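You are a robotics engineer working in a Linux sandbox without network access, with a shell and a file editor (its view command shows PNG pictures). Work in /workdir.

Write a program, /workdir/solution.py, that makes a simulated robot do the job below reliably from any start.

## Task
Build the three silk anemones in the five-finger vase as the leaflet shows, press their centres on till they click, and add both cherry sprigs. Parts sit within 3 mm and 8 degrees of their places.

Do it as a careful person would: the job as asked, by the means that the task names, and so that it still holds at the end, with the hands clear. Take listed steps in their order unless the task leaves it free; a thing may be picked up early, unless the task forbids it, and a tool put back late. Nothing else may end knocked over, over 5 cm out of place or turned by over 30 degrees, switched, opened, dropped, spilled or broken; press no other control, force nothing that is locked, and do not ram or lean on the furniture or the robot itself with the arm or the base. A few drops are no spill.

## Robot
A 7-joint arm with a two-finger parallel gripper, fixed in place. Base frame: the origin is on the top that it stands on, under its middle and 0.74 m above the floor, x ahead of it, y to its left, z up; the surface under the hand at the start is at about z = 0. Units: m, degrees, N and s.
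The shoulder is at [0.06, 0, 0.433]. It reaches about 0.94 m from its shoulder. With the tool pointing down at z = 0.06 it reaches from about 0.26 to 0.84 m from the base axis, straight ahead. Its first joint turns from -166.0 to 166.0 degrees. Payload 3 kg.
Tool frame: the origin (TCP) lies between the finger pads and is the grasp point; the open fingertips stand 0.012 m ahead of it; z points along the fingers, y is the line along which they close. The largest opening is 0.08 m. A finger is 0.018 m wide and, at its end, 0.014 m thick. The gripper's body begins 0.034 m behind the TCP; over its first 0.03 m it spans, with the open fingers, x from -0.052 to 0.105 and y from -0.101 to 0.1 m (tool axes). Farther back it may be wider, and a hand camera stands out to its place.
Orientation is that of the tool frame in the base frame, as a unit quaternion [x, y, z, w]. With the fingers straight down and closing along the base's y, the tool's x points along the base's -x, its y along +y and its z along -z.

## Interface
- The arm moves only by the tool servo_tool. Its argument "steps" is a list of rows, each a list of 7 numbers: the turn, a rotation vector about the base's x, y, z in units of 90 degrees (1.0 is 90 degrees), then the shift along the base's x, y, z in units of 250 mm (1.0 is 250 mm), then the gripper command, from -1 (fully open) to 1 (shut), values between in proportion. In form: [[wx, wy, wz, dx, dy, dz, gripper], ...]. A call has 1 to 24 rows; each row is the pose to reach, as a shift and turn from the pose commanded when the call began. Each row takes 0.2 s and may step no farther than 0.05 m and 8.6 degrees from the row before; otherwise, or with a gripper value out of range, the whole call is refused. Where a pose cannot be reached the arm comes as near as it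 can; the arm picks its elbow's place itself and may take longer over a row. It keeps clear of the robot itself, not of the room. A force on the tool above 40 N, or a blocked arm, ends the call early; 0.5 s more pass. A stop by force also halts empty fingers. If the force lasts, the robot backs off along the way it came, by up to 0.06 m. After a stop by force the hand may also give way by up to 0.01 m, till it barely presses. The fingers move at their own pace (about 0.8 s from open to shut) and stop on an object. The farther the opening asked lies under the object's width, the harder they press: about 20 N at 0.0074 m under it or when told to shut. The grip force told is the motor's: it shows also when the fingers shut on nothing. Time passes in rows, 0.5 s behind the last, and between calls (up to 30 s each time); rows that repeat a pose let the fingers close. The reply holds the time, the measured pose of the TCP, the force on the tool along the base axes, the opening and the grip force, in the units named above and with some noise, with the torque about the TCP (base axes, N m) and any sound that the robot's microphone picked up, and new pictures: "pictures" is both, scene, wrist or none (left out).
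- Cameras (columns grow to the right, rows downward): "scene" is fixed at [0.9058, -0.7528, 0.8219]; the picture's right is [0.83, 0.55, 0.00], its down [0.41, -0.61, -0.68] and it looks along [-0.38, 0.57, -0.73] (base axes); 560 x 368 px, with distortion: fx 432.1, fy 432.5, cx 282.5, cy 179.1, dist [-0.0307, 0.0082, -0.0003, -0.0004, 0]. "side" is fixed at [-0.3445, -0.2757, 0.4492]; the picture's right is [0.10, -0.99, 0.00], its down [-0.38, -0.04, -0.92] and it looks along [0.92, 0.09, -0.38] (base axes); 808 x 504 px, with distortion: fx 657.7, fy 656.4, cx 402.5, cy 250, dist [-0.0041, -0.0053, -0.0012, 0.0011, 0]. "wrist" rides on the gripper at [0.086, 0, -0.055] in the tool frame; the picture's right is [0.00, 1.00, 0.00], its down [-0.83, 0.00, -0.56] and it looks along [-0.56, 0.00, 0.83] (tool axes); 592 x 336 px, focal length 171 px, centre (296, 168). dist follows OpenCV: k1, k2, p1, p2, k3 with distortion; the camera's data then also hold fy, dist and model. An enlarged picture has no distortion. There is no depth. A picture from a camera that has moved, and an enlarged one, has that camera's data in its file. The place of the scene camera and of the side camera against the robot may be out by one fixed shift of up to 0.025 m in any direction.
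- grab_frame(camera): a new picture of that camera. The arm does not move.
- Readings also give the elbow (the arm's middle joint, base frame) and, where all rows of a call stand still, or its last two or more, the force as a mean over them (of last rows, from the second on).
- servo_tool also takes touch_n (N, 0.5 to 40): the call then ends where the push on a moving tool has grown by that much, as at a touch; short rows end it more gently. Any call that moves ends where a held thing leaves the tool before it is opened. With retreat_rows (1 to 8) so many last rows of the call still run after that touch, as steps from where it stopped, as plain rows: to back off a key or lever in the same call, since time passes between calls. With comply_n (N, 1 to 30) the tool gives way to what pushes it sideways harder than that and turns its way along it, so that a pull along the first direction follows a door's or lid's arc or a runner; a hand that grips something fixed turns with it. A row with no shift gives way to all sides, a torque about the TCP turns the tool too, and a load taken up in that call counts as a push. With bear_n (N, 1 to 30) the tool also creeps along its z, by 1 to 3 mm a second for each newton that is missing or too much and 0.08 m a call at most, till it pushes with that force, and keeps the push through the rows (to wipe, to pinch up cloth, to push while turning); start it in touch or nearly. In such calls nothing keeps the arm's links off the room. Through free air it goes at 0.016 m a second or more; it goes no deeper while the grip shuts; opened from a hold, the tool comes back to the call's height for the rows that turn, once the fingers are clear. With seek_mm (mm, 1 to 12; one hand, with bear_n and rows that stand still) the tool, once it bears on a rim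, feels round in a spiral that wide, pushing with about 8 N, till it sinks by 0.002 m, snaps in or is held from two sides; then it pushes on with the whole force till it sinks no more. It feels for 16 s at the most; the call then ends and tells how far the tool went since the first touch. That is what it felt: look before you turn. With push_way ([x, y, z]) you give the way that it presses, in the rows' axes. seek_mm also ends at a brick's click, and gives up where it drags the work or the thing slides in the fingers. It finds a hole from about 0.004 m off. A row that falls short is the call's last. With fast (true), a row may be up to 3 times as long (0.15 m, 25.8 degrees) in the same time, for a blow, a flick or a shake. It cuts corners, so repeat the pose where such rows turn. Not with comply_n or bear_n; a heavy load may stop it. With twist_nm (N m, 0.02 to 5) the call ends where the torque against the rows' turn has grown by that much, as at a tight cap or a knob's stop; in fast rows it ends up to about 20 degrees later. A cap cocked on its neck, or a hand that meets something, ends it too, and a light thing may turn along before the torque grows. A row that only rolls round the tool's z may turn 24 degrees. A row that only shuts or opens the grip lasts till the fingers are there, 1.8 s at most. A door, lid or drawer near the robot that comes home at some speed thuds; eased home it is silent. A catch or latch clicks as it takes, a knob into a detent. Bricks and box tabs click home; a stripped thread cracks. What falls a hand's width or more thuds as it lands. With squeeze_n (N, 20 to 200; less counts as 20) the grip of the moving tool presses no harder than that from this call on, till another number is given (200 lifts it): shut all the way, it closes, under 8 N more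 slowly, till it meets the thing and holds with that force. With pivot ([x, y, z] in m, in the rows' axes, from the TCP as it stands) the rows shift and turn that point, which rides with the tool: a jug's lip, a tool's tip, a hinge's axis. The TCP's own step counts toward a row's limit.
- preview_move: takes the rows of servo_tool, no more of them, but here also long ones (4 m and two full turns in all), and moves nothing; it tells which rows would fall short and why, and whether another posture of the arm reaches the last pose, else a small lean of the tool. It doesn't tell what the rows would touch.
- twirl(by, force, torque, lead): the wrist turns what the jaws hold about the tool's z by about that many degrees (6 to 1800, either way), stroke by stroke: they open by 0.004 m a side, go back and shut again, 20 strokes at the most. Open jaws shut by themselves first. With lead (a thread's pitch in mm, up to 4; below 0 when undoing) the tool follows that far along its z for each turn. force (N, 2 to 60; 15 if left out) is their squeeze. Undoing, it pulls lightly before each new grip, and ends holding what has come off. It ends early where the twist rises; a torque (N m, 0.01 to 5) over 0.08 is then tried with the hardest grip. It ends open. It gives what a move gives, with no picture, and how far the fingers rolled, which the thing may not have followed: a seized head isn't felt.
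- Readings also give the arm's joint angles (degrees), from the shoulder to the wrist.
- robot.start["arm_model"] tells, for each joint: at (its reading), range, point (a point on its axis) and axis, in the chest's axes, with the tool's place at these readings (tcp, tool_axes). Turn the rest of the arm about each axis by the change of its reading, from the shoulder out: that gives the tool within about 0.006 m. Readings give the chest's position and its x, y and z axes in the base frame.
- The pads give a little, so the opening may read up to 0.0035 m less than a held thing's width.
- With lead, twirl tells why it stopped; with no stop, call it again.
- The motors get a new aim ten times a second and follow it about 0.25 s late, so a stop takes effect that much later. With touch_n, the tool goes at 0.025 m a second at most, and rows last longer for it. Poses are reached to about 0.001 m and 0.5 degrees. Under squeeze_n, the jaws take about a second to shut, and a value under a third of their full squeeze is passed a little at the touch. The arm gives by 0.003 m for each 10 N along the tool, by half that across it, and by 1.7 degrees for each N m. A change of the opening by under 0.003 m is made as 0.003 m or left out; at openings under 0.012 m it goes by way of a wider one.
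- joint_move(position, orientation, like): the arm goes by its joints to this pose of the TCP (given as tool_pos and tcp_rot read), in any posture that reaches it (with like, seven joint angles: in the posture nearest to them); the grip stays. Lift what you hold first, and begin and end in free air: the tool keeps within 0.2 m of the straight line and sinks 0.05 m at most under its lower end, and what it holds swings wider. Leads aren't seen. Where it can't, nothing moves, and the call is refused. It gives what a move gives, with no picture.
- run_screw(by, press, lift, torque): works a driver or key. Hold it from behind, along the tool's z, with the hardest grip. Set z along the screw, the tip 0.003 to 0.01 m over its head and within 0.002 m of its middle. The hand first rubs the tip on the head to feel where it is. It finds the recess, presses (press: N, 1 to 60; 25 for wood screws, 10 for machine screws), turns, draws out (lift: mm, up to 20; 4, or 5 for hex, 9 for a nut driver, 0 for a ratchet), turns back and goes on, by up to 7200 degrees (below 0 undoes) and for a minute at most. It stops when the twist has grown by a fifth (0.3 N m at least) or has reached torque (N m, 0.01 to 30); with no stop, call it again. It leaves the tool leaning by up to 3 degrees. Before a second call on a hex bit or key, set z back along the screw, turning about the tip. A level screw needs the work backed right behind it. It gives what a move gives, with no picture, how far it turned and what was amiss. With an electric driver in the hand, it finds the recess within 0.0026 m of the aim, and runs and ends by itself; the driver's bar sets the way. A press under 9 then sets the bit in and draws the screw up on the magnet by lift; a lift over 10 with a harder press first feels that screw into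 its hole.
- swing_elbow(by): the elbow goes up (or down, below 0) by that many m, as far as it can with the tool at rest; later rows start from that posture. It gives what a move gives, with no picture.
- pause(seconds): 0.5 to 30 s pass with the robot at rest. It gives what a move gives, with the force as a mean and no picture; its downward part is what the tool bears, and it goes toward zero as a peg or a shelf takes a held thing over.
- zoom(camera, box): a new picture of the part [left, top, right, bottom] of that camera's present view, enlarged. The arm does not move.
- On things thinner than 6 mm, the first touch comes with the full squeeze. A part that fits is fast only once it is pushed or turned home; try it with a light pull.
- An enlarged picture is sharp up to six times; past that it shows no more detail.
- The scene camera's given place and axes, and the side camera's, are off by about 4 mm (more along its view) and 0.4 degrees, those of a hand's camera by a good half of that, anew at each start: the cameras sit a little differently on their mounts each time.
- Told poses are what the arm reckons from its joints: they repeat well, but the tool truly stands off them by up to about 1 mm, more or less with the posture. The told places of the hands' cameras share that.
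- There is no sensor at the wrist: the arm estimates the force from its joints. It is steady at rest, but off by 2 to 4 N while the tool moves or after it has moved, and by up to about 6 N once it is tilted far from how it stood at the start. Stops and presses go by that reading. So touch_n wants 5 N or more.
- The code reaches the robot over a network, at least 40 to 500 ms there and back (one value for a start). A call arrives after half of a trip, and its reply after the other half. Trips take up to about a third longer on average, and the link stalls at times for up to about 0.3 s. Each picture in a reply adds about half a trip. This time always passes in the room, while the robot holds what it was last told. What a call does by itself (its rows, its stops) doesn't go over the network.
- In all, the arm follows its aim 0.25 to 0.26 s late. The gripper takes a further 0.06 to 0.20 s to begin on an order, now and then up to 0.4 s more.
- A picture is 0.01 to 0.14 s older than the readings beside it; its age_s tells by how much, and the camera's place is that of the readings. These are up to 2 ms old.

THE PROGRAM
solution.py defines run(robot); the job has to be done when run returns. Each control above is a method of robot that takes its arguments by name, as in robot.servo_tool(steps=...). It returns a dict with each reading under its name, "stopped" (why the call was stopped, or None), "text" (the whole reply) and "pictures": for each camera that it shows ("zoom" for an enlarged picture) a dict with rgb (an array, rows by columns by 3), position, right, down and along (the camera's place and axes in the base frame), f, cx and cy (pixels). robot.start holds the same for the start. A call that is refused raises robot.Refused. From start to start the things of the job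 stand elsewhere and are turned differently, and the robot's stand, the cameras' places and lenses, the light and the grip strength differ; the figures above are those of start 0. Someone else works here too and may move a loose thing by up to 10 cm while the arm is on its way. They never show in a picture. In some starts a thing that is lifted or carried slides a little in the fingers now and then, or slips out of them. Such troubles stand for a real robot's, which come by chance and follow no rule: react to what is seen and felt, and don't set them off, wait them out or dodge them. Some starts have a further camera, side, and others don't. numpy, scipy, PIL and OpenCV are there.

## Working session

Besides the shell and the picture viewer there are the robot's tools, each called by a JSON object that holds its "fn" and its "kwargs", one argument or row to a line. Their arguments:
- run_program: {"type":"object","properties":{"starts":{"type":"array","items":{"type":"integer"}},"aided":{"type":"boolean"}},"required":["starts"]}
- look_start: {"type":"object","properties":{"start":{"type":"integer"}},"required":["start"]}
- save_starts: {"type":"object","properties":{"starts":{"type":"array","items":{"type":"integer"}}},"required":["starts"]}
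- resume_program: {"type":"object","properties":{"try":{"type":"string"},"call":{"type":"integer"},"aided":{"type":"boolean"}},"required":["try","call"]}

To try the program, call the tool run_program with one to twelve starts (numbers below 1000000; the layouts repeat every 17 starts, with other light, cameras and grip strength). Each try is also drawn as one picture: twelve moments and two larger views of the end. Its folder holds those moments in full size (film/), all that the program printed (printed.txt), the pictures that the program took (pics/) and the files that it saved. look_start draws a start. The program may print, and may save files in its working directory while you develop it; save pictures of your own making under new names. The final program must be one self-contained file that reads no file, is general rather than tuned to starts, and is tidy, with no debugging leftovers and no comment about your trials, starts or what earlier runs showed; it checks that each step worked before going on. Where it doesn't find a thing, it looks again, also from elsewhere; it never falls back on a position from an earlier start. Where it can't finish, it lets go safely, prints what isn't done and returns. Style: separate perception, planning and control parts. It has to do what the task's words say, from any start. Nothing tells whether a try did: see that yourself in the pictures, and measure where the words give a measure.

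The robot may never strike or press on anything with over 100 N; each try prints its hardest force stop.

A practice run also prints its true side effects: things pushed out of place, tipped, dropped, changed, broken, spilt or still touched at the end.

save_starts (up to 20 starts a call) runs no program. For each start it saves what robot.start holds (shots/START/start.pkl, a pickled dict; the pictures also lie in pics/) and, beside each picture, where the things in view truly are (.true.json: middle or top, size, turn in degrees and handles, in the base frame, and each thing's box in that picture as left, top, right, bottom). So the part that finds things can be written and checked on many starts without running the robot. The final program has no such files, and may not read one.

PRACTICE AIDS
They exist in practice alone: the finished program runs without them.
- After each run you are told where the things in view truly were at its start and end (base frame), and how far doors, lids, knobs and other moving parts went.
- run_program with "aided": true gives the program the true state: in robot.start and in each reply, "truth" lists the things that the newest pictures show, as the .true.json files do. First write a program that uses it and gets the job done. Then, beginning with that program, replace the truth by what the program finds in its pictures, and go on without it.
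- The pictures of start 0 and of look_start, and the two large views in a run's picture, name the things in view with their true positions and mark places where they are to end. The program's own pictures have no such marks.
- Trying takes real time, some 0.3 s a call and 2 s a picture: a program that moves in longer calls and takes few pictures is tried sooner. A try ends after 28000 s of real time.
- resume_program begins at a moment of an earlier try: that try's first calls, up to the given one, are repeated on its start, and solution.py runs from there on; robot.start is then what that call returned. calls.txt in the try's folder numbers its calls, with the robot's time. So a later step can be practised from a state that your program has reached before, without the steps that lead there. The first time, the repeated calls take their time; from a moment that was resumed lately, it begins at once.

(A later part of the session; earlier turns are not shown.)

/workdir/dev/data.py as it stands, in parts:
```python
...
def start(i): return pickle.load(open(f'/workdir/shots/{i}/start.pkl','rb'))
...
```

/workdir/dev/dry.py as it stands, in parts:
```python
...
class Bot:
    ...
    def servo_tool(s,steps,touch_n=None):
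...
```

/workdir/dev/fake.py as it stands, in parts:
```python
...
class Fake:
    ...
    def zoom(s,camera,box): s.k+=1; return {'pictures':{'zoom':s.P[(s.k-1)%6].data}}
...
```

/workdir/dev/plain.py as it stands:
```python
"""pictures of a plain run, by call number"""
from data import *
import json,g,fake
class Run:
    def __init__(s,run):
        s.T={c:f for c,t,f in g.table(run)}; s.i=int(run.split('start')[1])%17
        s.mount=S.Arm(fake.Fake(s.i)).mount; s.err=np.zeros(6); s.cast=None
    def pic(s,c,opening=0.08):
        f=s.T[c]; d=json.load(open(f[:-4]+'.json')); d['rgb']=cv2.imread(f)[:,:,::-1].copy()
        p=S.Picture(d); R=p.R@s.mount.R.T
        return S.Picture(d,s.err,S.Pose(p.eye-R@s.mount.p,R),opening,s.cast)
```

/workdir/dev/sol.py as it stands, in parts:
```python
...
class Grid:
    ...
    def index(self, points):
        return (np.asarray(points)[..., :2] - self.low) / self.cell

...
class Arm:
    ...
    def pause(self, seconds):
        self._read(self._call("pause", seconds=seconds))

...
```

```bash
cd /workdir/dev; sed -n 1,135p src/34_plans.py; ls *.py | tr '\n' ' '
```

```text
# ======================================================================================
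# Planning: views, grasps and placings
# ======================================================================================

YAWS = np.radians(np.arange(0.0, 360.0, 10.0))
HOVER = 0.045
FINE_DEPTHS = np.linspace(0.0, 0.0013, 4)


@dataclass
class Plan:
    """A pose in free air with its posture, and the pose that the hand goes on to from there."""
    cost: float
    q: np.ndarray
    ready: Pose
    work: Pose
    opening: float


@dataclass
class Grasp:
    """The tool's rotations that take a part, and where it will lie in tool axes: for all of them or for each."""
    held: Spot
    turns: np.ndarray
    opening: float = 0.0     # where it takes more than is usual for the part


def pose_holding(held, target, near):
    """The tool's pose that puts a spot given in tool axes on the target, turned least from near."""
    axis = near @ held.axis
    R = turn(unit(np.cross(axis, target.axis)) * np.radians(angle_between(axis, target.axis))) @ near
    return Pose(target.foot - R @ held.foot, R)


def up_in_tool(pitch):
    return UP @ tool_rotation(0.0, pitch)


def pitch_of(held):
    """The tool's pitch at which the held part stands upright."""
    return np.degrees(np.arctan2(-held.axis[0], -held.axis[2]))


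def pad_stretch(pitch, height):
    """The two ends of the pads' stretch that lies this high over their lowest corner, in tool axes."""
    pad = sheet(np.array([-0.009, 0, -0.009]), [0.018, 0, 0], [0, 0, 0.021], 0.0005)
    above = pad @ up_in_tool(pitch)
    stretch = pad[np.abs(above - above.min() - height) < 0.0004]
    return stretch[[stretch[:, 0].argmin(), stretch[:, 0].argmax()]]


def grasps_of(part):
    """The ways to take a part that stands upright, lies on its side or is upside down."""
    kind, spot = part.kind, part.spot
    if spot.axis[2] > 0.5:
        return [Grasp(Spot(-up_in_tool(pitch) * (kind.hold + 0.012 * np.cos(np.radians(pitch))
                                                 + 0.009 * abs(np.sin(np.radians(pitch)))), up_in_tool(pitch)),
                      tool_rotation(YAWS, pitch, spot.axis))
                for pitch in (0, -10, 10, -20, 20, -30, -40, -44, -48) + (30, 40, 50, 57, -55, -65) * (kind in RODS)]
    if spot.axis[2] < -0.999:
        ways = [(pitch, tool_rotation(YAWS, pitch)) for pitch in (-45, -35, 0)]
    else:
        yaw = np.arctan2(spot.axis[1], spot.axis[0])
        ways = [(pitch, tool_rotation([yaw + side], pitch))
                for pitch in (-45, -48, -51, -38, -30, -15, 0, 20) for side in (0, np.pi)]
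    height = np.clip(spot.at(kind.waist)[2] - 0.001, 0.002, 0.009)
    return [Grasp(Spot(pad_stretch(pitch, height).mean(0) - spot.axis @ turns[0] * kind.waist, spot.axis @ turns[0]),
                  turns) for pitch, turns in ways]


def edge_grasps_of(part):
    """Ways to take a small part with the very edges of the pads."""
    kind, found = part.kind, []
    height = np.clip(part.spot.at(kind.waist)[2] - 0.002, 0.002, 0.005)
    for beyond, pitch in product((-0.002, 0.12 * kind.radius, 0.25 * kind.radius), (0, -20, 20, -35, -48, -54, 27)):
        ends, turns = pad_stretch(pitch, height), tool_rotation(YAWS, pitch)
        axes = part.spot.axis @ turns
        found += [Grasp(Spot(end + unit(end - other) * beyond - axes * kind.waist, axes), turns)
                  for end, other in (ends, ends[::-1])]
    return found


def skewed_grasps_of(rod, spheres):
    """Ways to take a lying rod anywhere along it; also askew, where the shutting jaws have room to swing it round."""
    kind, spot, found, own = rod.kind, rod.spot, [], rod.spheres()[::3]
    yaws = np.arctan2(spot.axis[1], spot.axis[0]) + np.array([0, np.pi])

    def room(grip, angle):
        points = grip + (own[:, :3] - grip) @ turn(UP * angle).T
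        return (cdist(points, spheres[:, :3]) - spheres[:, 3] - own[:, 3:]).min()
    need = min(room(spot.foot, 0.0), 0.004) - 0.001
    for skew, along in product(np.radians([0, 20, -20, 40, -40, 60, -60]),
                               (*np.linspace(kind.waist, 0.01, 5), kind.height - 0.01)):
        grip, radius = spot.at(along), kind.radius_at(along + np.linspace(-0.03, 0.03, 13)).max()
        opening = 2 * (radius / np.cos(skew) + 0.012 * abs(np.tan(skew))) + 0.012
        if opening < 0.08 and all(room(grip, skew * share) > need for share in (0.33, 0.66, 1)):
            for pitch in (0, -20, 20, -35, -48):
                middle = pad_stretch(pitch, np.clip(grip[2] - 0.001, 0.002, 0.009)).mean(0)
                turns = tool_rotation(yaws + skew, pitch)
                found.append(Grasp(Spot(middle - spot.axis @ turns * along, spot.axis @ turns), turns, opening))
    return found


def makeshift_grasps_of(part, spheres):
    """Ways to take a part that are only good for moving it on the table."""
    if part.kind not in RODS:
        return edge_grasps_of(part)
    return skewed_grasps_of(part, spheres) if part.spot.axis[2] <= 0.5 else []


def once_gripped(kind, held):
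    """Where the part lies in tool axes after the jaws have shut on it."""
    if kind not in RODS or abs(held.axis[1]) < 0.2:
        return held
    along, axis = -held.foot[1] / held.axis[1], unit(held.axis * [1, 0, 1])
    return Spot(held.at(along) - axis * along, axis)


def release_pitch(kind, held):
    """The tool's pitch for leaving a part on the table: a rod lying, the rest so that they end upright."""
    pitch = pitch_of(held)
    if kind in RODS:
        return np.clip(pitch - np.copysign(90, pitch), -45, 25)
    return 45 if pitch > 55 else np.clip(pitch, -45, 25)


def lowest_height(up):
    """The tool's height at which the hand is just clear of the table; up is given in tool axes."""
    return 0.002 - (hand_boxes(0.0)[:, CORNERS, np.arange(3)] @ up).min()


def open_width(kind):
    return min(0.08, max(0.024, kind.widths[1] + 0.012))
a.py ba1.py base.py carry.py cen.py cling.py data.py dbg.py drw.py dry.py e.py e1.py e2.py e3.py e4.py ed.py ends.py exp.py exp_drop.py exp_lay.py exp_w.py f.py fake.py fal.py final_a.py final_b.py final_c.py fol.py g.py geo.py held.py hold95.py hr.py hr2.py hrs.py hrt.py hrv.py hz.py inj.py jlog.py kin.py lay.py lay2.py leaf.py leaf2.py leaf3.py lint.py lysp.py mc.py mc3.py mc4.py meas.py mkres.py mont.py ortho.py perch.py perch2.py perch3.py pin.py plain.py rep.py res.py rods.py sh.py shim.py six.py slides.py sol.py sp.py sp2.py sp3.py spr.py spr2.py st1.py st2.py stuck.py t.py t1.py t2.py t3.py t5.py t_fal.py t_rod.py t_rod2.py t_rod3.py t_surv.py t_survey.py t_vase.py t_vase2.py t_vase3.py truth.py vm.py vs.py vt.py x1.py x2.py xm.py 
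```

```bash
cd /workdir; cat > solution.py <<'E'
import numpy as np, cv2
def show(r, tag):
    print(tag, np.round(np.array(r['tool_pos'])*1e3,1), 'w', r['grip_width'], 'F', r['contact_force'], r['tcp_rot'])
    for t in r.get('truth') or []:
        if 'ring' in str(t) and t.get('middle',[0,0,0])[2]>0.1 and t['middle'][0]<0.42: print('   ', t)
def run(robot):
    show(robot.start,'start')
    for cam,box in (('scene',None),):
        r=robot.grab_frame(camera=cam)
    r=robot.zoom(camera='wrist',box=[150,60,450,330]); cv2.imwrite('w.png',np.asarray(r['pictures']['zoom']['rgb'])[:,:,::-1])
    print(list(robot.start['pictures']), list(r)); show({**robot.start,'truth':r.get('truth')},'zoom')
E
cat dev/perch.py | head -40; cat dev/inj.py | head -60; grep -n "def placing" -A48 dev/src/34_plans.py;  grep -n "def grasp(" -A32 dev/src/34_plans.py
```

```text
from vt import *
import plain
def state_before(run,call):
    fs=[int(f[-8:-4]) for f in glob.glob(f'/workdir/runs/{run}/state*.pkl')]
    return job(run,max(f for f in fs if f<=call))
def cases():
    for run,call,tube,col,ns in (('034_start20',313,4,'blue',(91,92)),('034_start21',390,0,'red',(114,115)),('034_start21',557,2,'white',(172,173)),('040_start21',305,4,'blue',(85,86)),('047_start89',425,2,'white',(117,118))):
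        j=state_before(run,call); yield run,j,tube,col,[pic(run,n) for n in ns]
    j=moved(8,0.46,-0.0805,13); r=plain.Run('082_start1011'); s=j.scene
    s.loose=[]
    cal=[c for c in sorted(r.T)][6:10]; P=[r.pic(c) for c in cal]
    v,fit=S.fit_vase(s.vase,P,0.012,np.array([0.003]*3+[0.12]*3)); s.move_vase(v); r.err=fit.camera_error; r.cast=np.median([r.pic(c).own_cast() for c in sorted(r.T)[:6]],0)
    tube=int(np.argmax([s.vase.mouth(t).foot[0] for t in range(5)]))
    for k,c in ((S.SHORT_STEM,'green'),(S.CALYX,'green'),(S.LARGE_RING,'blue')): s.stacks[tube].append(j.seated(S.Step(tube,k,c)))
    f=S.fit_pin(s.stacks[tube],[r.pic(440,0.043)],0.005); s.move_stack(tube,f.move)
    yield '082_1011',j,tube,'blue',[r.pic(445),r.pic(447)]
if __name__=='__main__':
  ims=[]
  for run,j,tube,col,P in cases():
    s=j.scene; stack=s.stacks[tube]; below=stack[-1]; bl=s.screens(stack+[s.vase]); F=S.frame_about(below.spot.axis)
    seat=j.seated(S.Step(tube,S.SMALL_RING,col)); print(run,below,'home?',S.sits_home(seat,stack+[seat],P,bl)); t=time.time(); res=[]
    for foot in [below.spot.at(0.016),*S.circle(below.spot.at(0.016),below.spot.axis,0.02,8)]:
        part=S.Part(S.SMALL_RING,col,S.Spot(foot,below.spot.axis)); frame=S.Pose(part.middle,np.eye(3))
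        fit=S.fit_part(part,P,frame,[0.008]*3+[12]*3,0.016,bl)[1]
        part.spot=part.spot.in_base(fit.refine((6,5,4,3,2.5,2)).move)
        views=[S.fit_part(part,[p],frame,[0.001]*3+[2]*3,0.003,bl)[1] for p in P]
        res.append((np.mean([v.score for v in views]),[round(v.support,2) for v in views],((part.spot.foot-below.spot.foot)@F*1e3).round(1),(part.spot.axis@F).round(2),part))
    res.sort(key=lambda r:-r[0])
    for r in res[:3]: print('   %.2f'%r[0],*map(float,r[1]),*r[2:4])
    ims+=[show(p,S.part_edges(p,res[0][4],res[0][4].spot))[:,96:496] for p in P]
  mont(ims,6,0.6)

_ins = Job.insert
_DONE, _RND = set(), np.random.default_rng()
def _insert(self, tube, entry, depth, wary):
    arm, mover, kind = self.arm, self.mover, self.mover.part.kind
    if (kind is SMALL_RING or kind is CENTRE and tube != 0) and (tube, kind) not in _DONE:
        _DONE.add((tube, kind))
        level = pose_holding(mover.held, entry, arm.pose.R)
        above = level.shifted(entry.axis * ((arm.pose.p - level.p) @ entry.axis))
        share = _RND.uniform(0, 0.6)
        arm.line(arm.aim.shifted((above.p - arm.aim.p) * share - entry.axis * 0.008))
        _log('!! INJECT', tube, kind.name, round(share, 2), (level.p - arm.aim.p) * 1e3)
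        arm.grip(open_width(kind)); arm.slipped = True; mover.check_hold()
    return _ins(self, tube, entry, depth, wary)
Job.insert = _insert
STEPS[:] = STEPS[:-2]
225:    def placing(self, space, kind, held, entry, depths, near, failed, squeeze):
226-        """The held part near an entry (a pin's tip or a tube's mouth), and as deep as it may go.
227-
228-        Depths are those of its foot under the entry: the least at which it may be let go, and where
229-        it sits home. The opened fingers may come closer to things than they should by squeeze.
230-        """
231-        R = frame_about(entry.axis) @ turn(YAWS[:, None] * UP) @ frame_about(held.axis).T
232-        level, (waiting, wait) = Pose(entry.foot - R @ held.foot, R), self._waiting(kind, held)
233-        ready, width, load = Pose(entry.foot - R @ waiting, R), open_width(kind), Load(kind, held)
234-
235-        def gaps_at(deep, opening):
236-            return space.hand_gap(level.shifted(-entry.axis * deep), opening)
237-        gaps = np.min([space.hand_gap(poses, width, load) for poses in (ready, level.shifted(entry.axis * wait))]
238-                      + [gaps_at(deep, width) + squeeze for deep in (-wait / 2, depths[0])], 0)
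239-        depth, goes = np.full(len(YAWS), -1.0), gaps > 0.001
240-        for deep, opening, room in ([(deep, np.mean(kind.widths), 0.001) for deep in depths[0] + FINE_DEPTHS]
241-                                    + [(deep, width, 0.005) for deep in np.linspace(*depths, 5)[1:]]):
242-            goes &= gaps_at(deep, opening) > room
243-            depth[goes] = deep
244-        sight = np.minimum(*(self._sight(space, ready, target)
245-                             for target in (entry.at(0.004), ready.p + R @ held.foot)))
246-        costs = (3 * crowding(gaps, 0.015) + (depths[1] - depth) * 20 + 3 * crowding(sight, 0.008) + 8 * (sight < 0.002)
247-                 + crowding(self._sight(space, level, entry.at(0.004)), 0.008) + 3 * repeats(R, failed))
248-        work = level.shifted(-entry.axis * depth[:, None])
249-        return self._best(space, ready, work, np.where(depth > 0, costs, np.inf), width, near)
250-
251-    def pressing(self, space, top, near):
252-        """The shut fingertips over a top, and on it."""
253-        for pitch in (0, -10, 10, -20, 20, -30, 30):
254-            R = tool_rotation(YAWS, pitch, top.axis)
255-            work = Pose(top.at(-0.009) + R[:, :, 2] * -0.021, R)
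256-            ready = work.shifted(top.axis * 0.04)
257-            gaps = np.minimum(space.hand_gap(ready, 0.0), space.hand_gap(work, 0.0))
258-            costs = 3 * crowding(gaps, 0.015) + 3 * crowding(self._sight(space, ready, top.at(0.004)), 0.008)
259-            plan = self._best(space, ready, work, np.where(gaps > 0.002, costs, np.inf), 0.0, near)
260-            if plan:
261-                return plan
262-        return None
263-
264-    def _regrasp_cost(self, space, kind, spot, near):
265-        """How hard it will be to take a part, once it has toppled from this spot, from the side of its top."""
266-        part = Part(kind, "", resting(kind, spot.at(kind.height / 2), unit(spot.axis * [1, 1, 0])))
267-        plan = self.grasp(space, part, min(grasps_of(part), key=lambda grasp: abs(pitch_of(grasp.held) - 42)), near)
268-        return min(plan.cost, 12) if plan else 12
269-
270-    def setting_down(self, space, table, kind, held, near):
271-        """The held part over a free place well inside the table, and as low there as the hand goes."""
272-        pitch, here = release_pitch(kind, held), self.kin.forward(near).p
273-        up, load = up_in_tool(pitch), Load(kind, held)
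198:    def grasp(self, space, part, grasp, near, failed=()):
199-        """The hand over the part and round it; the space holds everything but the part."""
200-        kind, spot, R = part.kind, part.spot, grasp.turns
201-        work = Pose(spot.foot - apply(R, grasp.held.foot), R)
202-        back = np.broadcast_to(spot.axis, work.p.shape) if part.sunk else unit(UP - R[:, :, 2])
203-        ready, opening = work.shifted(back * HOVER), max(open_width(kind), grasp.opening)
204-        gaps = np.min([space.hand_gap(work.shifted(back * HOVER * share), opening, low_pads=True)
205-                       for share in (0, 0.5, 1)], 0)
206-        seen = spot.at(0.05 if kind is SPRIG else kind.height - 0.006) + UP * 0.004
207-        costs = 3 * crowding(gaps, 0.02) + 2 * repeats(R, failed) + sum(
208-            2 * crowding(self._sight(space, poses, seen), 0.012) for poses in (ready, work))
209-        return self._best(space, ready, work, np.where(gaps > 0.003, costs, np.inf), opening, near)
210-
211-    def _waiting(self, kind, held):
212-        """Where the entry lies in tool axes while the part waits, so that the camera looks down on it
213-        past the part."""
214-        eye = self.mount.p - held.foot
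215-        height = eye @ held.axis
216-        out = np.linalg.norm(eye - height * held.axis)
217-        wait = max(0.018 if kind in RODS else 0.025, 0.75 * out - height)
218-        aside = 0.0
219-        for above, radius in ((0, 0.008),) if kind in RODS else kind.outline:
220-            share = (above + wait) / (height + wait)
221-            if share < 0.8:
222-                aside = max(aside, (radius + 0.007 - out * share) / (1 - share))
223-        return held.foot - held.axis * wait + unit(eye - height * held.axis) * aside, wait
224-
225-    def placing(self, space, kind, held, entry, depths, near, failed, squeeze):
226-        """The held part near an entry (a pin's tip or a tube's mouth), and as deep as it may go.
227-
228-        Depths are those of its foot under the entry: the least at which it may be let go, and where
229-        it sits home. The opened fingers may come closer to things than they should by squeeze.
230-        """
```

{"fn": "resume_program", "kwargs": {
  "try": "092_start1028",
  "call": 389,
  "aided": true
}}

```text
start 1028: the program ran to its end; ended at 521 s after 2 calls; force stops 0; side effects: fl red outer is still touched; fl red inner is still touched; picture: runs/094_start1028/film.png
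truly, at the start (base frame, m): five-finger vase middle [0.46, -0.08, 0.04], turned 13.0 degrees; short flower stem middle [0.186, 0.076, 0.065], turned -10.0 degrees; calyx middle [0.308, -0.212, 0.005], turned -22.0 degrees; large petal ring middle [0.696, -0.239, 0.009], turned -39.0 degrees; small petal ring middle [0.648, -0.141, 0.008], turned -94.0 degrees; long flower stem middle [0.316, 0.053, 0.083], turned -10.0 degrees; calyx middle [0.102, -0.146, 0.005], turned -22.0 degrees; large petal ring middle [0.644, -0.022, 0.009], turned 116.0 degrees; small petal ring middle [0.59, -0.227, 0.008], turned -52.0 degrees; short flower stem middle [0.23, 0.068, 0.065], turned -10.0 degrees; calyx middle [0.185, -0.189, 0.005], turned 167.0 degrees; large petal ring middle [0.456, -0.24, 0.009], turned 122.0 degrees; small petal ring middle [0.794, -0.255, 0.008], turned -44.0 degrees; cherry blossom sprig middle [0.359, 0.045, 0.063], turned -10.0 degrees; cherry blossom sprig middle [0.273, 0.061, 0.063], turned -10.0 degrees; flower centre middle [0.375, -0.174, 0.01], turned -166.0 degrees
truly, at the end (base frame, m): five-finger vase middle [0.46, -0.08, 0.04], turned 13.0 degrees; short flower stem middle [0.55, -0.059, 0.106], turned -40.0 degrees; calyx middle [0.36, -0.106, 0.142], turned 13.0 degrees; large petal ring middle [0.356, -0.107, 0.157], turned -42.0 degrees; small petal ring middle [0.351, -0.101, 0.168], turned -94.0 degrees; long flower stem middle [0.46, -0.08, 0.126], turned -50.0 degrees; calyx middle [0.461, -0.081, 0.182], turned 57.0 degrees; large petal ring middle [0.461, -0.081, 0.196], turned 46.0 degrees; small petal ring middle [0.59, -0.227, 0.008], turned -52.0 degrees; short flower stem middle [0.371, -0.103, 0.106], turned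 -40.0 degrees; calyx middle [0.561, -0.056, 0.142], turned -155.0 degrees; large petal ring middle [0.565, -0.055, 0.155], turned 111.0 degrees; small petal ring middle [0.794, -0.255, 0.008], turned -44.0 degrees; cherry blossom sprig middle [0.36, 0.045, 0.063], turned -10.0 degrees; cherry blossom sprig middle [0.273, 0.061, 0.063], turned -10.0 degrees; flower centre middle [0.375, -0.174, 0.01], turned -166.0 degrees
start [346.5 -98.6 177.7] w 0.0447 F [-2.7, 0.3, 0.4] [-0.252, 0.941, -0.15, 0.169]
[] ['stopped', 'text', '1.24 times; it has an f, cx and cy of its own', 'truth', 'pictures']
zoom [346.5 -98.6 177.7] w 0.0447 F [-2.7, 0.3, 0.4] [-0.252, 0.941, -0.15, 0.169]
```

View /workdir/runs/094_start1028/w.png

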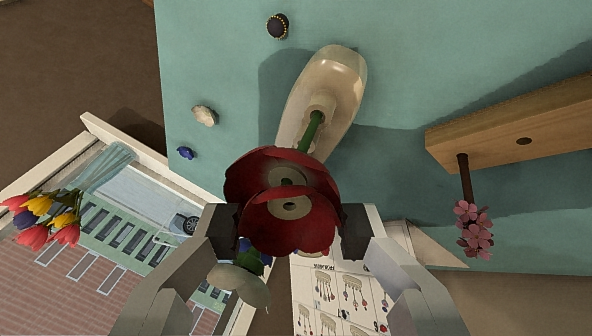

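```bash
cd /workdir; cp dev/final_c.py solution.py; sed -n '/^class Space/,/^def /p' dev/src/30_kinematics.py | head -110; grep -n "def hand_boxes" -A28 dev/src/*.py; sed -n '/^class Scene/,$p' dev/src/26_parts.py
```

```text
class Space:
    """Obstacles (spheres, walls, the table top and the arm's stand) and the gaps that the robot keeps from them."""

    ARM_MARGIN = 0.012       # extra room for the links, as the arm picks its elbow's place itself
    OWN_MARGIN = 0.03        # the arm stops by itself when it comes this near its own trunk
    REACH = 0.87             # on the table, from under the shoulder
    TABLE_CREDIT = 0.004     # the table's height is known better than the places of things

    def __init__(self, kinematics, spheres, walls=(), table=None):
        self.kin, self.walls, self.table = kinematics, list(walls), table
        self.spheres = np.vstack([robot_stand(), np.reshape(spheres, (-1, 4))])

    def _near(self, points, reach):
        points = points.reshape(-1, 3)
        centres = self.spheres[:, :3]
        inside = np.all((centres > points.min(0) - reach) & (centres < points.max(0) + reach), 1)
        return self.spheres[inside]

    def hand_gap(self, poses, opening, load=None, low_pads=False):
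        """Least gap of the hand and its load for each of many poses."""
        boxes = hand_boxes(opening)
        own = np.vstack([*boxes[:, CORNERS, np.arange(3)]] + ([load.points] if load else []))
        bounds = np.array([(own.min(0), own.max(0))])
        corners = poses.p[:, None] + own @ np.swapaxes(poses.R, 1, 2)
        gap = corners[..., 2].min(1) + self.TABLE_CREDIT
        if low_pads:    # they may go right down to the table
            gap = np.where(gap > self.TABLE_CREDIT - 0.001, corners[:, 16:, 2].min(1) + self.TABLE_CREDIT, 0.0)
        for point, normal in self.walls:
            gap = np.minimum(gap, ((corners - point) @ normal).min(1))
        for at in range(0, len(gap), 32):
            some = slice(at, at + 32)
            near = self._near(corners[some], 0.06)
            if len(near):
                local = (near[:, :3] - poses.p[some, None]) @ poses.R[some]
                gaps = box_gaps(bounds, local) - near[:, 3]
                close = gaps < 0.05
                exact = np.minimum(box_gaps(boxes, local[close]), load.gaps(local[close]) if load else np.inf)
                gaps[close] = exact - np.broadcast_to(near[:, 3], close.shape)[close]
                gap[some] = np.minimum(gap[some], gaps.min(1))
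        return np.minimum(gap, 0.05)

    def arm_gap(self, q, opening=0.08):
        """Least gap of the links from the room, and of the hand and forearm from the trunk."""
        kin = self.kin
        centres, radii = kin.spheres(q), kin.SPHERES[:, 4]
        trunk, moving = centres[:, kin.TRUNK], centres[:, kin.TRUNK.stop:]
        sizes = radii[kin.TRUNK.stop:] + self.ARM_MARGIN
        gap = (moving[..., 2] - sizes).min(1)
        for point, normal in self.walls:
            gap = np.minimum(gap, ((moving - point) @ normal - sizes).min(1))
        near = self._near(moving, 0.13)
        if len(near):
            apart = (cdist(moving.reshape(-1, 3), near[:, :3]) - near[:, 3]).min(1)
            gap = np.minimum(gap, (apart.reshape(len(q), -1) - sizes).min(1))
        apart = np.linalg.norm(centres[:, kin.FOREARM, None] - trunk[:, None], axis=-1)
        gap = np.minimum(gap, (apart - radii[kin.FOREARM, None] - radii[kin.TRUNK]).min((1, 2)) - self.OWN_MARGIN)
        tool = kin.forward(q)
        own = box_gaps(hand_boxes(opening), (trunk - tool.p[:, None]) @ tool.R) - radii[kin.TRUNK]
        return np.minimum(np.minimum(gap, own.min(1) - 0.8 * self.OWN_MARGIN), 0.05)

    def gap(self, q, opening, load=None):
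        return np.minimum(self.arm_gap(q, opening), self.hand_gap(self.kin.forward(q), opening, load))

    def sight_gap(self, eyes, target):
        """How far the line from each eye to its target, or to the one target, passes from the obstacles."""
        near = self._near(np.vstack([eyes, target]), 0.04)
        if not len(near):
            return np.full(len(eyes), 0.05)
        way, rel = eyes - target, near[:, None, :3] - target
        share = np.clip(np.sum(rel * way, -1) / np.sum(way * way, 1), 0, 1)
        return (np.linalg.norm(rel - share[..., None] * way, axis=-1) - near[:, 3:]).min(0)

    def hazard(self, points):
        """How likely a part that drops from each point is to leave the table or the arm's reach, or to hit a thing."""
        scatter = 0.025 + 0.2 * np.maximum(points[..., 2], 0)
        apart = cKDTree(self.spheres[:, :2]).query(points[..., :2])[0]
        spare = self.REACH - np.linalg.norm((points - self.kin.shoulder)[..., :2], axis=-1)
        room = np.maximum(np.minimum(self.table.room(points), spare), 0)
        return np.exp(-room / scatter) + 0.25 * np.exp(-apart / scatter)

    def posture(self, poses, opening, near, need=0.003):
        """The best posture at the first pose from which the arm can follow the others: (cost, q)."""
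        kin = self.kin
        q = kin.inverse(poses[0])
        if not len(q):
            return None
        cost, gap = kin.strain(q) + 0.03 * np.sum((q - near) ** 2, 1), self.arm_gap(q, opening)
        best = [i for i in np.argsort(cost) if gap[i] >= need][:24]
        if not best:
            return None
        q, cost, gap = q[best], cost[best], gap[best]
        for pose in poses[1:]:
            later = kin.inverse(pose)
            if not len(later):
                return None
            apart = np.abs(q[:, None] - later)
            apart[..., [0, 2]] *= np.clip(np.abs(q[:, None, 1:2]) * 2, 0.3, 1)
            apart = apart.max(2)
            travel = apart.min(1)
            # Where the joints have far to go, the arm may as well swing its elbow the other way.
            likely = apart <= np.maximum(np.minimum(2.5 * travel - 0.3, 0.8), travel)[:, None]
            gaps = np.full(len(later), np.inf)
            gaps[likely.any(0)] = self.arm_gap(later[likely.any(0)], opening)
            gap = np.minimum(gap, np.where(likely, gaps, np.inf).min(1))
            cost = (cost + 0.5 * kin.strain(later[apart.argmin(1)])
                    + np.where(travel < 0.45, (np.maximum(travel - 0.22, 0) / 0.1) ** 2, np.inf))
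        cost = np.where(gap >= need, cost + crowding(gap, 0.025) + 5 * crowding(gap, 0.015), np.inf)
        return (cost.min(), q[cost.argmin()]) if np.isfinite(cost.min()) else None


dev/src/30_kinematics.py:126:def hand_boxes(opening):
dev/src/30_kinematics.py-127-    """The hand as boxes in the tool frame: low corner and high corner. The first two are the pads."""
dev/src/30_kinematics.py-128-    y = opening / 2
dev/src/30_kinematics.py-129-    fingers = [((-0.009, y, -0.009), (0.009, y + 0.015, 0.012)),
dev/src/30_kinematics.py-130-               ((-0.0105, y, -0.02), (0.0105, y + 0.023, -0.005)),
dev/src/30_kinematics.py-131-               ((-0.0105, y, -0.036), (0.0105, y + 0.027, -0.018))]
dev/src/30_kinematics.py-132-    boxes = []
dev/src/30_kinematics.py-133-    for low, high in fingers:
dev/src/30_kinematics.py-134-        boxes += [(low, high), ((low[0], -high[1], low[2]), (high[0], -low[1], high[2]))]
dev/src/30_kinematics.py-135-    return np.array(boxes + [
dev/src/30_kinematics.py-136-        ((-0.021, -0.102, -0.125), (0.021, 0.104, -0.034)), ((-0.031, -0.05, -0.11), (0.031, 0.05, -0.06)),
dev/src/30_kinematics.py-137-        ((-0.053, -0.03, -0.082), (-0.02, 0.03, -0.044)), ((0.074, -0.014, -0.085), (0.107, 0.014, -0.046)),
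dev/src/30_kinematics.py-138-        ((0.02, -0.007, -0.102), (0.08, 0.007, -0.068)), ((-0.044, -0.044, -0.17), (0.044, 0.044, -0.106)),
dev/src/30_kinematics.py-139-        ((0.0, -0.086, -0.152), (0.075, 0.0, -0.106))])
dev/src/30_kinematics.py-140-
dev/src/30_kinematics.py-141-
dev/src/30_kinematics.py-142-CORNERS = np.array([(i, j, k) for i in (0, 1) for j in (0, 1) for k in (0, 1)])
dev/src/30_kinematics.py-143-
dev/src/30_kinematics.py-144-
dev/src/30_kinematics.py-145-def box_gaps(boxes, points):
dev/src/30_kinematics.py-146-    """Distance from each point to the nearest of the boxes."""
dev/src/30_kinematics.py-147-    best = np.full(points.shape[:-1], np.inf, np.float32)
dev/src/30_kinematics.py-148-    coordinates = np.moveaxis(points, -1, 0).astype(np.float32, order="C")
dev/src/30_kinematics.py-149-    for box in boxes.astype(np.float32):
dev/src/30_kinematics.py-150-        np.minimum(best, sum((x - np.clip(x, low, high)) ** 2 for x, low, high in zip(coordinates, *box)), out=best)
dev/src/30_kinematics.py-151-    return np.sqrt(best)
dev/src/30_kinematics.py-152-
dev/src/30_kinematics.py-153-
dev/src/30_kinematics.py-154-@dataclass
class Scene:
    table: Table = None
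    vase: Vase = None
    rack: Rack = None
    leaflet: Leaflet = None
    loose: list = field(default_factory=list)
    stacks: list = field(default_factory=lambda: [[] for _ in range(5)])   # what each tube holds, from below

    @property
    def parts(self):
        return self.loose + [part for stack in self.stacks for part in stack]

    @property
    def known(self):
        return all(thing is not None for thing in (self.vase, self.rack, self.leaflet))

    def stock(self, kind, colour):
        return [part for part in self.loose if part.kind is kind and part.colour == colour]

    def spheres(self, without=()):
        things = [thing for thing in [self.vase, self.rack, self.leaflet] + self.parts
                  if thing is not None and not any(thing is other for other in without)]
        return np.vstack([thing.spheres() for thing in things])

    def screens(self, without=()):
        """What may hide a thing from the camera."""
        return np.vstack([robot_stand(), self.spheres(without) + [0, 0, 0, 0.001]])

    def walls(self):
        """The room's walls run along the table behind the leaflet and past the end it stands at."""
        table = self.table
        along, across, _ = np.sign(table.local(self.leaflet.middle + self.leaflet.across * Leaflet.DEPTH))
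        plate = np.array(STAND)[CORNERS, np.arange(3)]
        end = max(Table.HALF[0] + 0.07, (along * table.local(plate)[:, 0]).max() + 0.03)
        return [(table.share(0, across), -across * table.across),
                (table.place([along * end, 0, 0]), -along * table.along)]

    def entry(self, tube):
        """What the next part of this tube goes to first: the mouth, or the tip of the stem's pin."""
        stack = self.stacks[tube]
        return Spot(stack[0].spot.at(stack[0].kind.height), stack[0].spot.axis) if stack else self.vase.mouth(tube)

    def seat(self, tube, kind):
        """Where the next part of this tube belongs."""
        stack = self.stacks[tube]
        if not stack:
            mouth = self.vase.mouth(tube)
            return Spot(mouth.at(-Vase.DEPTH), mouth.axis)
        stem = stack[0]
        below = sum(part.kind.rise + part.kind.play for part in stack)
        return Spot(stem.spot.at(stem.kind.height - PIN_LENGTH + below + kind.play), stem.spot.axis)

    def move_stack(self, tube, move):
        for part in self.stacks[tube]:
            part.spot = part.spot.in_base(move)

    def move_vase(self, vase):
        """The vase is the same either way round; it keeps the nearer of the two headings."""
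        self.vase = self.vase or vase
        spin = turn(UP * ((vase.yaw - self.vase.yaw + np.pi / 2) % np.pi - np.pi / 2))
        move = Pose(vase.middle - spin @ self.vase.middle, spin)
        self.vase = Vase(vase.middle, self.vase.yaw + rotvec_of(spin)[2])
        for tube in range(5):
            self.move_stack(tube, move)
```

```bash
cd /workdir; cat dev/hold95.py; head -40 dev/cling.py; cat > dev/probe.py <<'E'
import numpy as np, cv2
ims=[]
def shot(robot,tag):
    r=robot.zoom(camera='wrist',box=[196,165,396,278]); im=np.asarray(r['pictures']['zoom']['rgb'])[:,:,::-1].copy()
    cv2.putText(im,tag,(4,22),0,0.7,(0,255,255),2); ims.append(im)
    print(tag,[np.round(np.array(t['middle'])*1e3,1).tolist() for t in r.get('truth') or [] if 'ring' in str(t) and 'middle' in t and t['middle'][2]>0.1 and t['middle'][0]<0.42])
    while len(ims)%3: break
    rows=[np.hstack((ims[i:i+3]+[ims[0]*0]*2)[:3]) for i in range(0,len(ims),3)]
    cv2.imwrite('w.png',cv2.resize(np.vstack(rows),None,fx=0.7,fy=0.7))
def g(w): return [0]*6+[1-2*w/0.08]
def run(robot):
    w0=robot.start.get('grip_width',0.044); print(list(robot.start)[:30])
    r=robot.pause(seconds=0.5); w0=r['grip_width']; print(w0,r['contact_force'],r['tool_pos'])
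    shot(robot,'held')
    widths=np.linspace(w0,0.061,max(2,int((0.061-w0)/0.004)+1))[1:]
    for w in widths:
        r=robot.servo_tool(steps=[g(w)]); shot(robot,'w %.1f'%(r['grip_width']*1e3))
    for i in range(3):
        r=robot.pause(seconds=2); shot(robot,'pause %d'%i)
E
cp dev/probe.py solution.py
```

```text
object.__setattr__(SMALL_RING, 'hold', 0.0095)
least_depth = lambda kind: 0.012 if kind in RODS else 0.0038 if kind is CENTRE else 0.006
import glob,re,sys
n=0
for d in sorted(glob.glob('/workdir/runs/0[4-9]*_start*')):
    try: L=open(d+'/log.txt').read().split('\n')
    except: continue
    step=None
    for i,l in enumerate(L):
        if ' do_step ' in l and '->' not in l: step=l; n+=('ring' in l)
        if step and 'ring' in step and 'sees_home false' in l:
            prev=[x for x in L[max(0,i-2):i] if 'sits_home' in x]
            if prev and re.search(r'\[\d+\] sup',prev[-1]):
                w=[x for x in L[:i] if 'measure_held ->' in x or 'slid' in x][-1]
                print(d[-12:],' '.join(step.split()[2:6]),re.search(r'\[\d+\] sup ....',prev[-1]).group(0),'|',re.search('w .*',w).group(0),'|',' / '.join(x[:44] for x in L[i+1:i+5] if '!!' in x or 'heard' in x))
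print(n)
```

{"fn": "resume_program", "kwargs": {
  "try": "092_start1028",
  "call": 370,
  "aided": true
}}

```text
start 1028: the program ran to its end; ended at 501 s after 16 calls; force stops 0; side effects: none; picture: runs/095_start1028/film.png
truly, at the start (base frame, m): five-finger vase middle [0.46, -0.08, 0.04], turned 13.0 degrees; short flower stem middle [0.186, 0.076, 0.065], turned -10.0 degrees; calyx middle [0.308, -0.212, 0.005], turned -22.0 degrees; large petal ring middle [0.696, -0.239, 0.009], turned -39.0 degrees; small petal ring middle [0.648, -0.141, 0.008], turned -94.0 degrees; long flower stem middle [0.316, 0.053, 0.083], turned -10.0 degrees; calyx middle [0.102, -0.146, 0.005], turned -22.0 degrees; large petal ring middle [0.644, -0.022, 0.009], turned 116.0 degrees; small petal ring middle [0.59, -0.227, 0.008], turned -52.0 degrees; short flower stem middle [0.23, 0.068, 0.065], turned -10.0 degrees; calyx middle [0.185, -0.189, 0.005], turned 167.0 degrees; large petal ring middle [0.456, -0.24, 0.009], turned 122.0 degrees; small petal ring middle [0.794, -0.255, 0.008], turned -44.0 degrees; cherry blossom sprig middle [0.359, 0.045, 0.063], turned -10.0 degrees; cherry blossom sprig middle [0.273, 0.061, 0.063], turned -10.0 degrees; flower centre middle [0.375, -0.174, 0.01], turned -166.0 degrees
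truly, at the end (base frame, m): five-finger vase middle [0.46, -0.08, 0.04], turned 13.0 degrees; short flower stem middle [0.55, -0.059, 0.106], turned -41.0 degrees; calyx middle [0.36, -0.105, 0.142], turned 14.0 degrees; large petal ring middle [0.356, -0.106, 0.155], turned -40.0 degrees; small petal ring middle [0.355, -0.106, 0.158], turned -83.0 degrees; long flower stem middle [0.46, -0.08, 0.126], turned -50.0 degrees; calyx middle [0.461, -0.081, 0.182], turned 57.0 degrees; large petal ring middle [0.461, -0.081, 0.196], turned 46.0 degrees; small petal ring middle [0.59, -0.227, 0.008], turned -52.0 degrees; short flower stem middle [0.37, -0.102, 0.106], turned -41.0 degrees; calyx middle [0.561, -0.056, 0.142], turned -155.0 degrees; large petal ring middle [0.565, -0.055, 0.155], turned 111.0 degrees; small petal ring middle [0.794, -0.255, 0.008], turned -44.0 degrees; cherry blossom sprig middle [0.36, 0.045, 0.063], turned -10.0 degrees; cherry blossom sprig middle [0.273, 0.061, 0.063], turned -10.0 degrees; flower centre middle [0.375, -0.174, 0.01], turned -166.0 degrees
['stopped', 'text', 'clock', 'tool_pos', 'tcp_rot', 'contact_force', 'moment', 'grip_width', 'gripper_force', 'joint angles', 'elbow', 'chest position', 'chest axes', '2.91 times; it has an f, cx and cy of its own', 'truth', 'pictures', 'arm_model']
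0.0429 [-2.0, -0.9, 0.9] [0.3504, -0.1071, 0.1789]
held []
w 48.0 []
w 51.9 []
w 57.0 []
w 60.9 []
pause 0 []
pause 1 []
pause 2 []
```

View /workdir/runs/095_start1028/w.png

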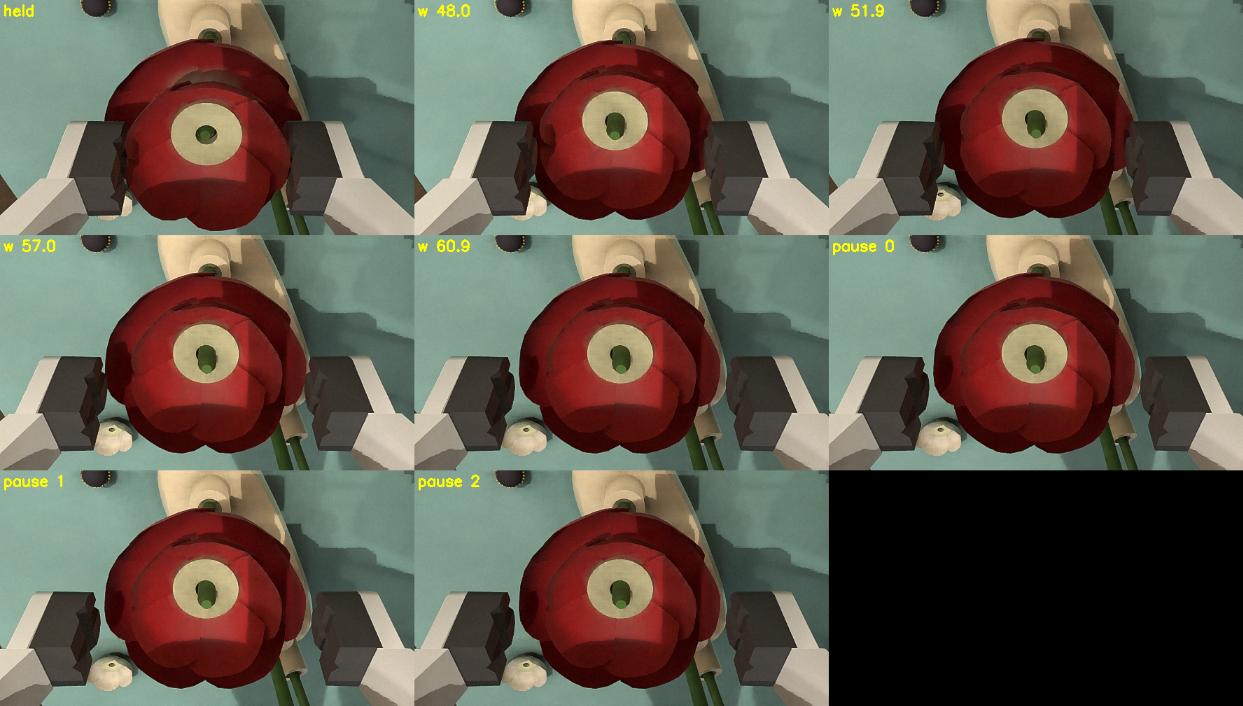

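```bash
cd /workdir; python3 - <<'E'
s=open('dev/probe.py').read()
s=s[:s.index('def run(robot)')]+'''def run(robot):
    w0=robot.start['grip_width']
    widths=np.linspace(w0,0.061,max(2,int((0.061-w0)/0.004)+1))[1:]
    r=robot.servo_tool(steps=[g(w) for w in (*widths,0.061)]); shot(robot,'w %.1f'%(r['grip_width']*1e3))
    for i in range(2):
        r=robot.pause(seconds=3); shot(robot,'pause %d'%i)
'''
open('solution.py','w').write(s)
E
cd dev; python3 cling.py | cut -c1-260
```

```text
/047_start85 2 small ring white [98] sup 0.59 | w 44.2 held [-3.97 -0.15 20.71] [ 0.18  0.   -0.98] | [336] !! release Missing the white small rin
/047_start94 2 small ring white [198] sup 0.14 | w 40.6 held [-1.74 -5.49 14.67] [-0.09  0.38 -0.92] | [633] !! release Missing the white small rin / [637] !! sees_home false
/053_start97 2 small ring white [133] sup 0.25 | w 44.0 held [-8.98 -0.79 18.12] [ 0.5   0.02 -0.86] | [428] !! release Missing the white small rin
056_start118 2 large ring white [78] sup 0.23 | w 58.0 held [-0.82  0.45 17.31] [ 0.03 -0.02 -1.  ] | [366] !! release false / [366] !! place Trouble the white large ring  / [366] set_down !! white large ring
068_start160 4 large ring blue [69] sup 0.31 | w 58.3 held [ 0.84  0.71 17.09] [ 0.   -0.01 -1.  ] | [307] !! release false / [307] !! place Trouble the blue large ring d / [307] set_down !! blue large ring / [320] find !! blue large ring [ 0.58 -0.27  
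068_start165 2 small ring white [97] sup 0.58 | w 44.9 held [-6.9   0.18 20.54] [ 0.34 -0.   -0.94] | [462] !! release Missing the white small rin
073_start182 2 small ring white [106] sup 0.07 | w 43.9 held [-2.37 -0.84 20.62] [-0.    0.04 -1.  ] | [531] !! release false / [531] !! place Trouble the white small ring  / [531] set_down !! white small ring / [547] find !! white small ring [ 0.54 -0.18 
073_start187 2 small ring white [96] sup 0.11 | w 44.5 held [ 3.41 -0.72 20.1 ] [-0.17  0.02 -0.99] | [452] !! release Missing the white small rin
074_start193 0 large ring red [68] sup 0.15 | w 58.5 held [ 0.97  1.59 17.18] [ 0.01 -0.04 -1.  ] | [290]    ~ heard: thud, thud, thud F [ 0.3   / [290] !! release Missing the red large ring  / [294] !! sees_home false
081_start211 4 large ring blue [82] sup 0.17 | w 58.0 held [ 0.4   0.74 16.38] [-0.01 -0.04 -1.  ] | [353] !! release false / [353] !! place Trouble the blue large ring d / [353] set_down !! blue large ring / [366] find !! blue large ring [ 0.58 -0.26  
090_start238 2 large ring white [75] sup 0.18 | w 59.4 held [-0.08  0.23 17.62] [-0.   -0.03 -1.  ] | [347] !! release Missing the white large rin
987
```

{"fn": "resume_program", "kwargs": {
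  "try": "092_start1028",
  "call": 370,
  "aided": true
}}

```text
start 1028: the program ran to its end; ended at 496 s after 6 calls; force stops 0; side effects: none; picture: runs/096_start1028/film.png
truly, at the start (base frame, m): five-finger vase middle [0.46, -0.08, 0.04], turned 13.0 degrees; short flower stem middle [0.186, 0.076, 0.065], turned -10.0 degrees; calyx middle [0.308, -0.212, 0.005], turned -22.0 degrees; large petal ring middle [0.696, -0.239, 0.009], turned -39.0 degrees; small petal ring middle [0.648, -0.141, 0.008], turned -94.0 degrees; long flower stem middle [0.316, 0.053, 0.083], turned -10.0 degrees; calyx middle [0.102, -0.146, 0.005], turned -22.0 degrees; large petal ring middle [0.644, -0.022, 0.009], turned 116.0 degrees; small petal ring middle [0.59, -0.227, 0.008], turned -52.0 degrees; short flower stem middle [0.23, 0.068, 0.065], turned -10.0 degrees; calyx middle [0.185, -0.189, 0.005], turned 167.0 degrees; large petal ring middle [0.456, -0.24, 0.009], turned 122.0 degrees; small petal ring middle [0.794, -0.255, 0.008], turned -44.0 degrees; cherry blossom sprig middle [0.359, 0.045, 0.063], turned -10.0 degrees; cherry blossom sprig middle [0.273, 0.061, 0.063], turned -10.0 degrees; flower centre middle [0.375, -0.174, 0.01], turned -166.0 degrees
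truly, at the end (base frame, m): five-finger vase middle [0.46, -0.08, 0.04], turned 13.0 degrees; short flower stem middle [0.55, -0.059, 0.106], turned -40.0 degrees; calyx middle [0.359, -0.104, 0.142], turned 13.0 degrees; large petal ring middle [0.356, -0.105, 0.155], turned -41.0 degrees; small petal ring middle [0.355, -0.105, 0.159], turned -81.0 degrees; long flower stem middle [0.46, -0.08, 0.126], turned -50.0 degrees; calyx middle [0.461, -0.081, 0.182], turned 57.0 degrees; large petal ring middle [0.461, -0.081, 0.196], turned 46.0 degrees; small petal ring middle [0.59, -0.227, 0.008], turned -52.0 degrees; short flower stem middle [0.37, -0.102, 0.106], turned -40.0 degrees; calyx middle [0.561, -0.056, 0.142], turned -154.0 degrees; large petal ring middle [0.565, -0.055, 0.155], turned 111.0 degrees; small petal ring middle [0.794, -0.255, 0.008], turned -44.0 degrees; cherry blossom sprig middle [0.36, 0.045, 0.063], turned -10.0 degrees; cherry blossom sprig middle [0.273, 0.061, 0.063], turned -10.0 degrees; flower centre middle [0.375, -0.174, 0.01], turned -166.0 degrees
w 60.9 []
pause 0 []
pause 1 []
```

```bash
cd /workdir; python3 - <<'E'
s=open('dev/probe.py').read()
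s=s[:s.index('def run(robot)')]+'''def run(robot):
    print(robot.start['text'])
    shot(robot,'start')
    for i in range(5):
        r=robot.pause(seconds=1.2); shot(robot,'pause %d'%i)
'''
open('solution.py','w').write(s)
E
```

```text
(no output)
```

{"fn": "resume_program", "kwargs": {
  "try": "092_start1028",
  "call": 371,
  "aided": true
}}

```text
start 1028: the program ran to its end; ended at 498 s after 11 calls; force stops 0; side effects: none; picture: runs/097_start1028/film.png
truly, at the start (base frame, m): five-finger vase middle [0.46, -0.08, 0.04], turned 13.0 degrees; short flower stem middle [0.186, 0.076, 0.065], turned -10.0 degrees; calyx middle [0.308, -0.212, 0.005], turned -22.0 degrees; large petal ring middle [0.696, -0.239, 0.009], turned -39.0 degrees; small petal ring middle [0.648, -0.141, 0.008], turned -94.0 degrees; long flower stem middle [0.316, 0.053, 0.083], turned -10.0 degrees; calyx middle [0.102, -0.146, 0.005], turned -22.0 degrees; large petal ring middle [0.644, -0.022, 0.009], turned 116.0 degrees; small petal ring middle [0.59, -0.227, 0.008], turned -52.0 degrees; short flower stem middle [0.23, 0.068, 0.065], turned -10.0 degrees; calyx middle [0.185, -0.189, 0.005], turned 167.0 degrees; large petal ring middle [0.456, -0.24, 0.009], turned 122.0 degrees; small petal ring middle [0.794, -0.255, 0.008], turned -44.0 degrees; cherry blossom sprig middle [0.359, 0.045, 0.063], turned -10.0 degrees; cherry blossom sprig middle [0.273, 0.061, 0.063], turned -10.0 degrees; flower centre middle [0.375, -0.174, 0.01], turned -166.0 degrees
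truly, at the end (base frame, m): five-finger vase middle [0.46, -0.08, 0.04], turned 13.0 degrees; short flower stem middle [0.55, -0.059, 0.106], turned -40.0 degrees; calyx middle [0.359, -0.104, 0.142], turned 13.0 degrees; large petal ring middle [0.356, -0.105, 0.155], turned -41.0 degrees; small petal ring middle [0.35, -0.1, 0.168], turned -94.0 degrees; long flower stem middle [0.46, -0.08, 0.126], turned -50.0 degrees; calyx middle [0.461, -0.081, 0.182], turned 57.0 degrees; large petal ring middle [0.461, -0.081, 0.196], turned 46.0 degrees; small petal ring middle [0.59, -0.227, 0.008], turned -52.0 degrees; short flower stem middle [0.37, -0.102, 0.106], turned -40.0 degrees; calyx middle [0.561, -0.056, 0.142], turned -154.0 degrees; large petal ring middle [0.565, -0.055, 0.155], turned 111.0 degrees; small petal ring middle [0.794, -0.255, 0.008], turned -44.0 degrees; cherry blossom sprig middle [0.36, 0.045, 0.063], turned -10.0 degrees; cherry blossom sprig middle [0.273, 0.061, 0.063], turned -10.0 degrees; flower centre middle [0.375, -0.174, 0.01], turned -166.0 degrees
clock: 487.4
tool_pos: [0.3503, -0.107, 0.179]
tcp_rot: [0.078, 0.994, 0.052, -0.048]
contact_force: [-2.0, -0.7, 0.9]
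mean force: [-1.94, -0.95, 0.88]
moment: [-0.11, -0.31, -0.06]
grip_width: 0.0614
gripper_force: 0.1
joint angles: [-15.8, -0.6, -4.1, 167.2, 12.1, 20.7, -22.5]
elbow: [0.134, -0.0269, 0.7498]
joints allow a turn about the tool's z of: [140.0, -180.0]
chest position: [-0.0002, -0.0001, 0.4333]
chest axes: [[1.0, 0.0, 0.0], [0.0, 1.0, 0.0], [0.0, 0.0, 1.0]]
start []
pause 0 []
pause 1 []
pause 2 []
pause 3 []
pause 4 []
```

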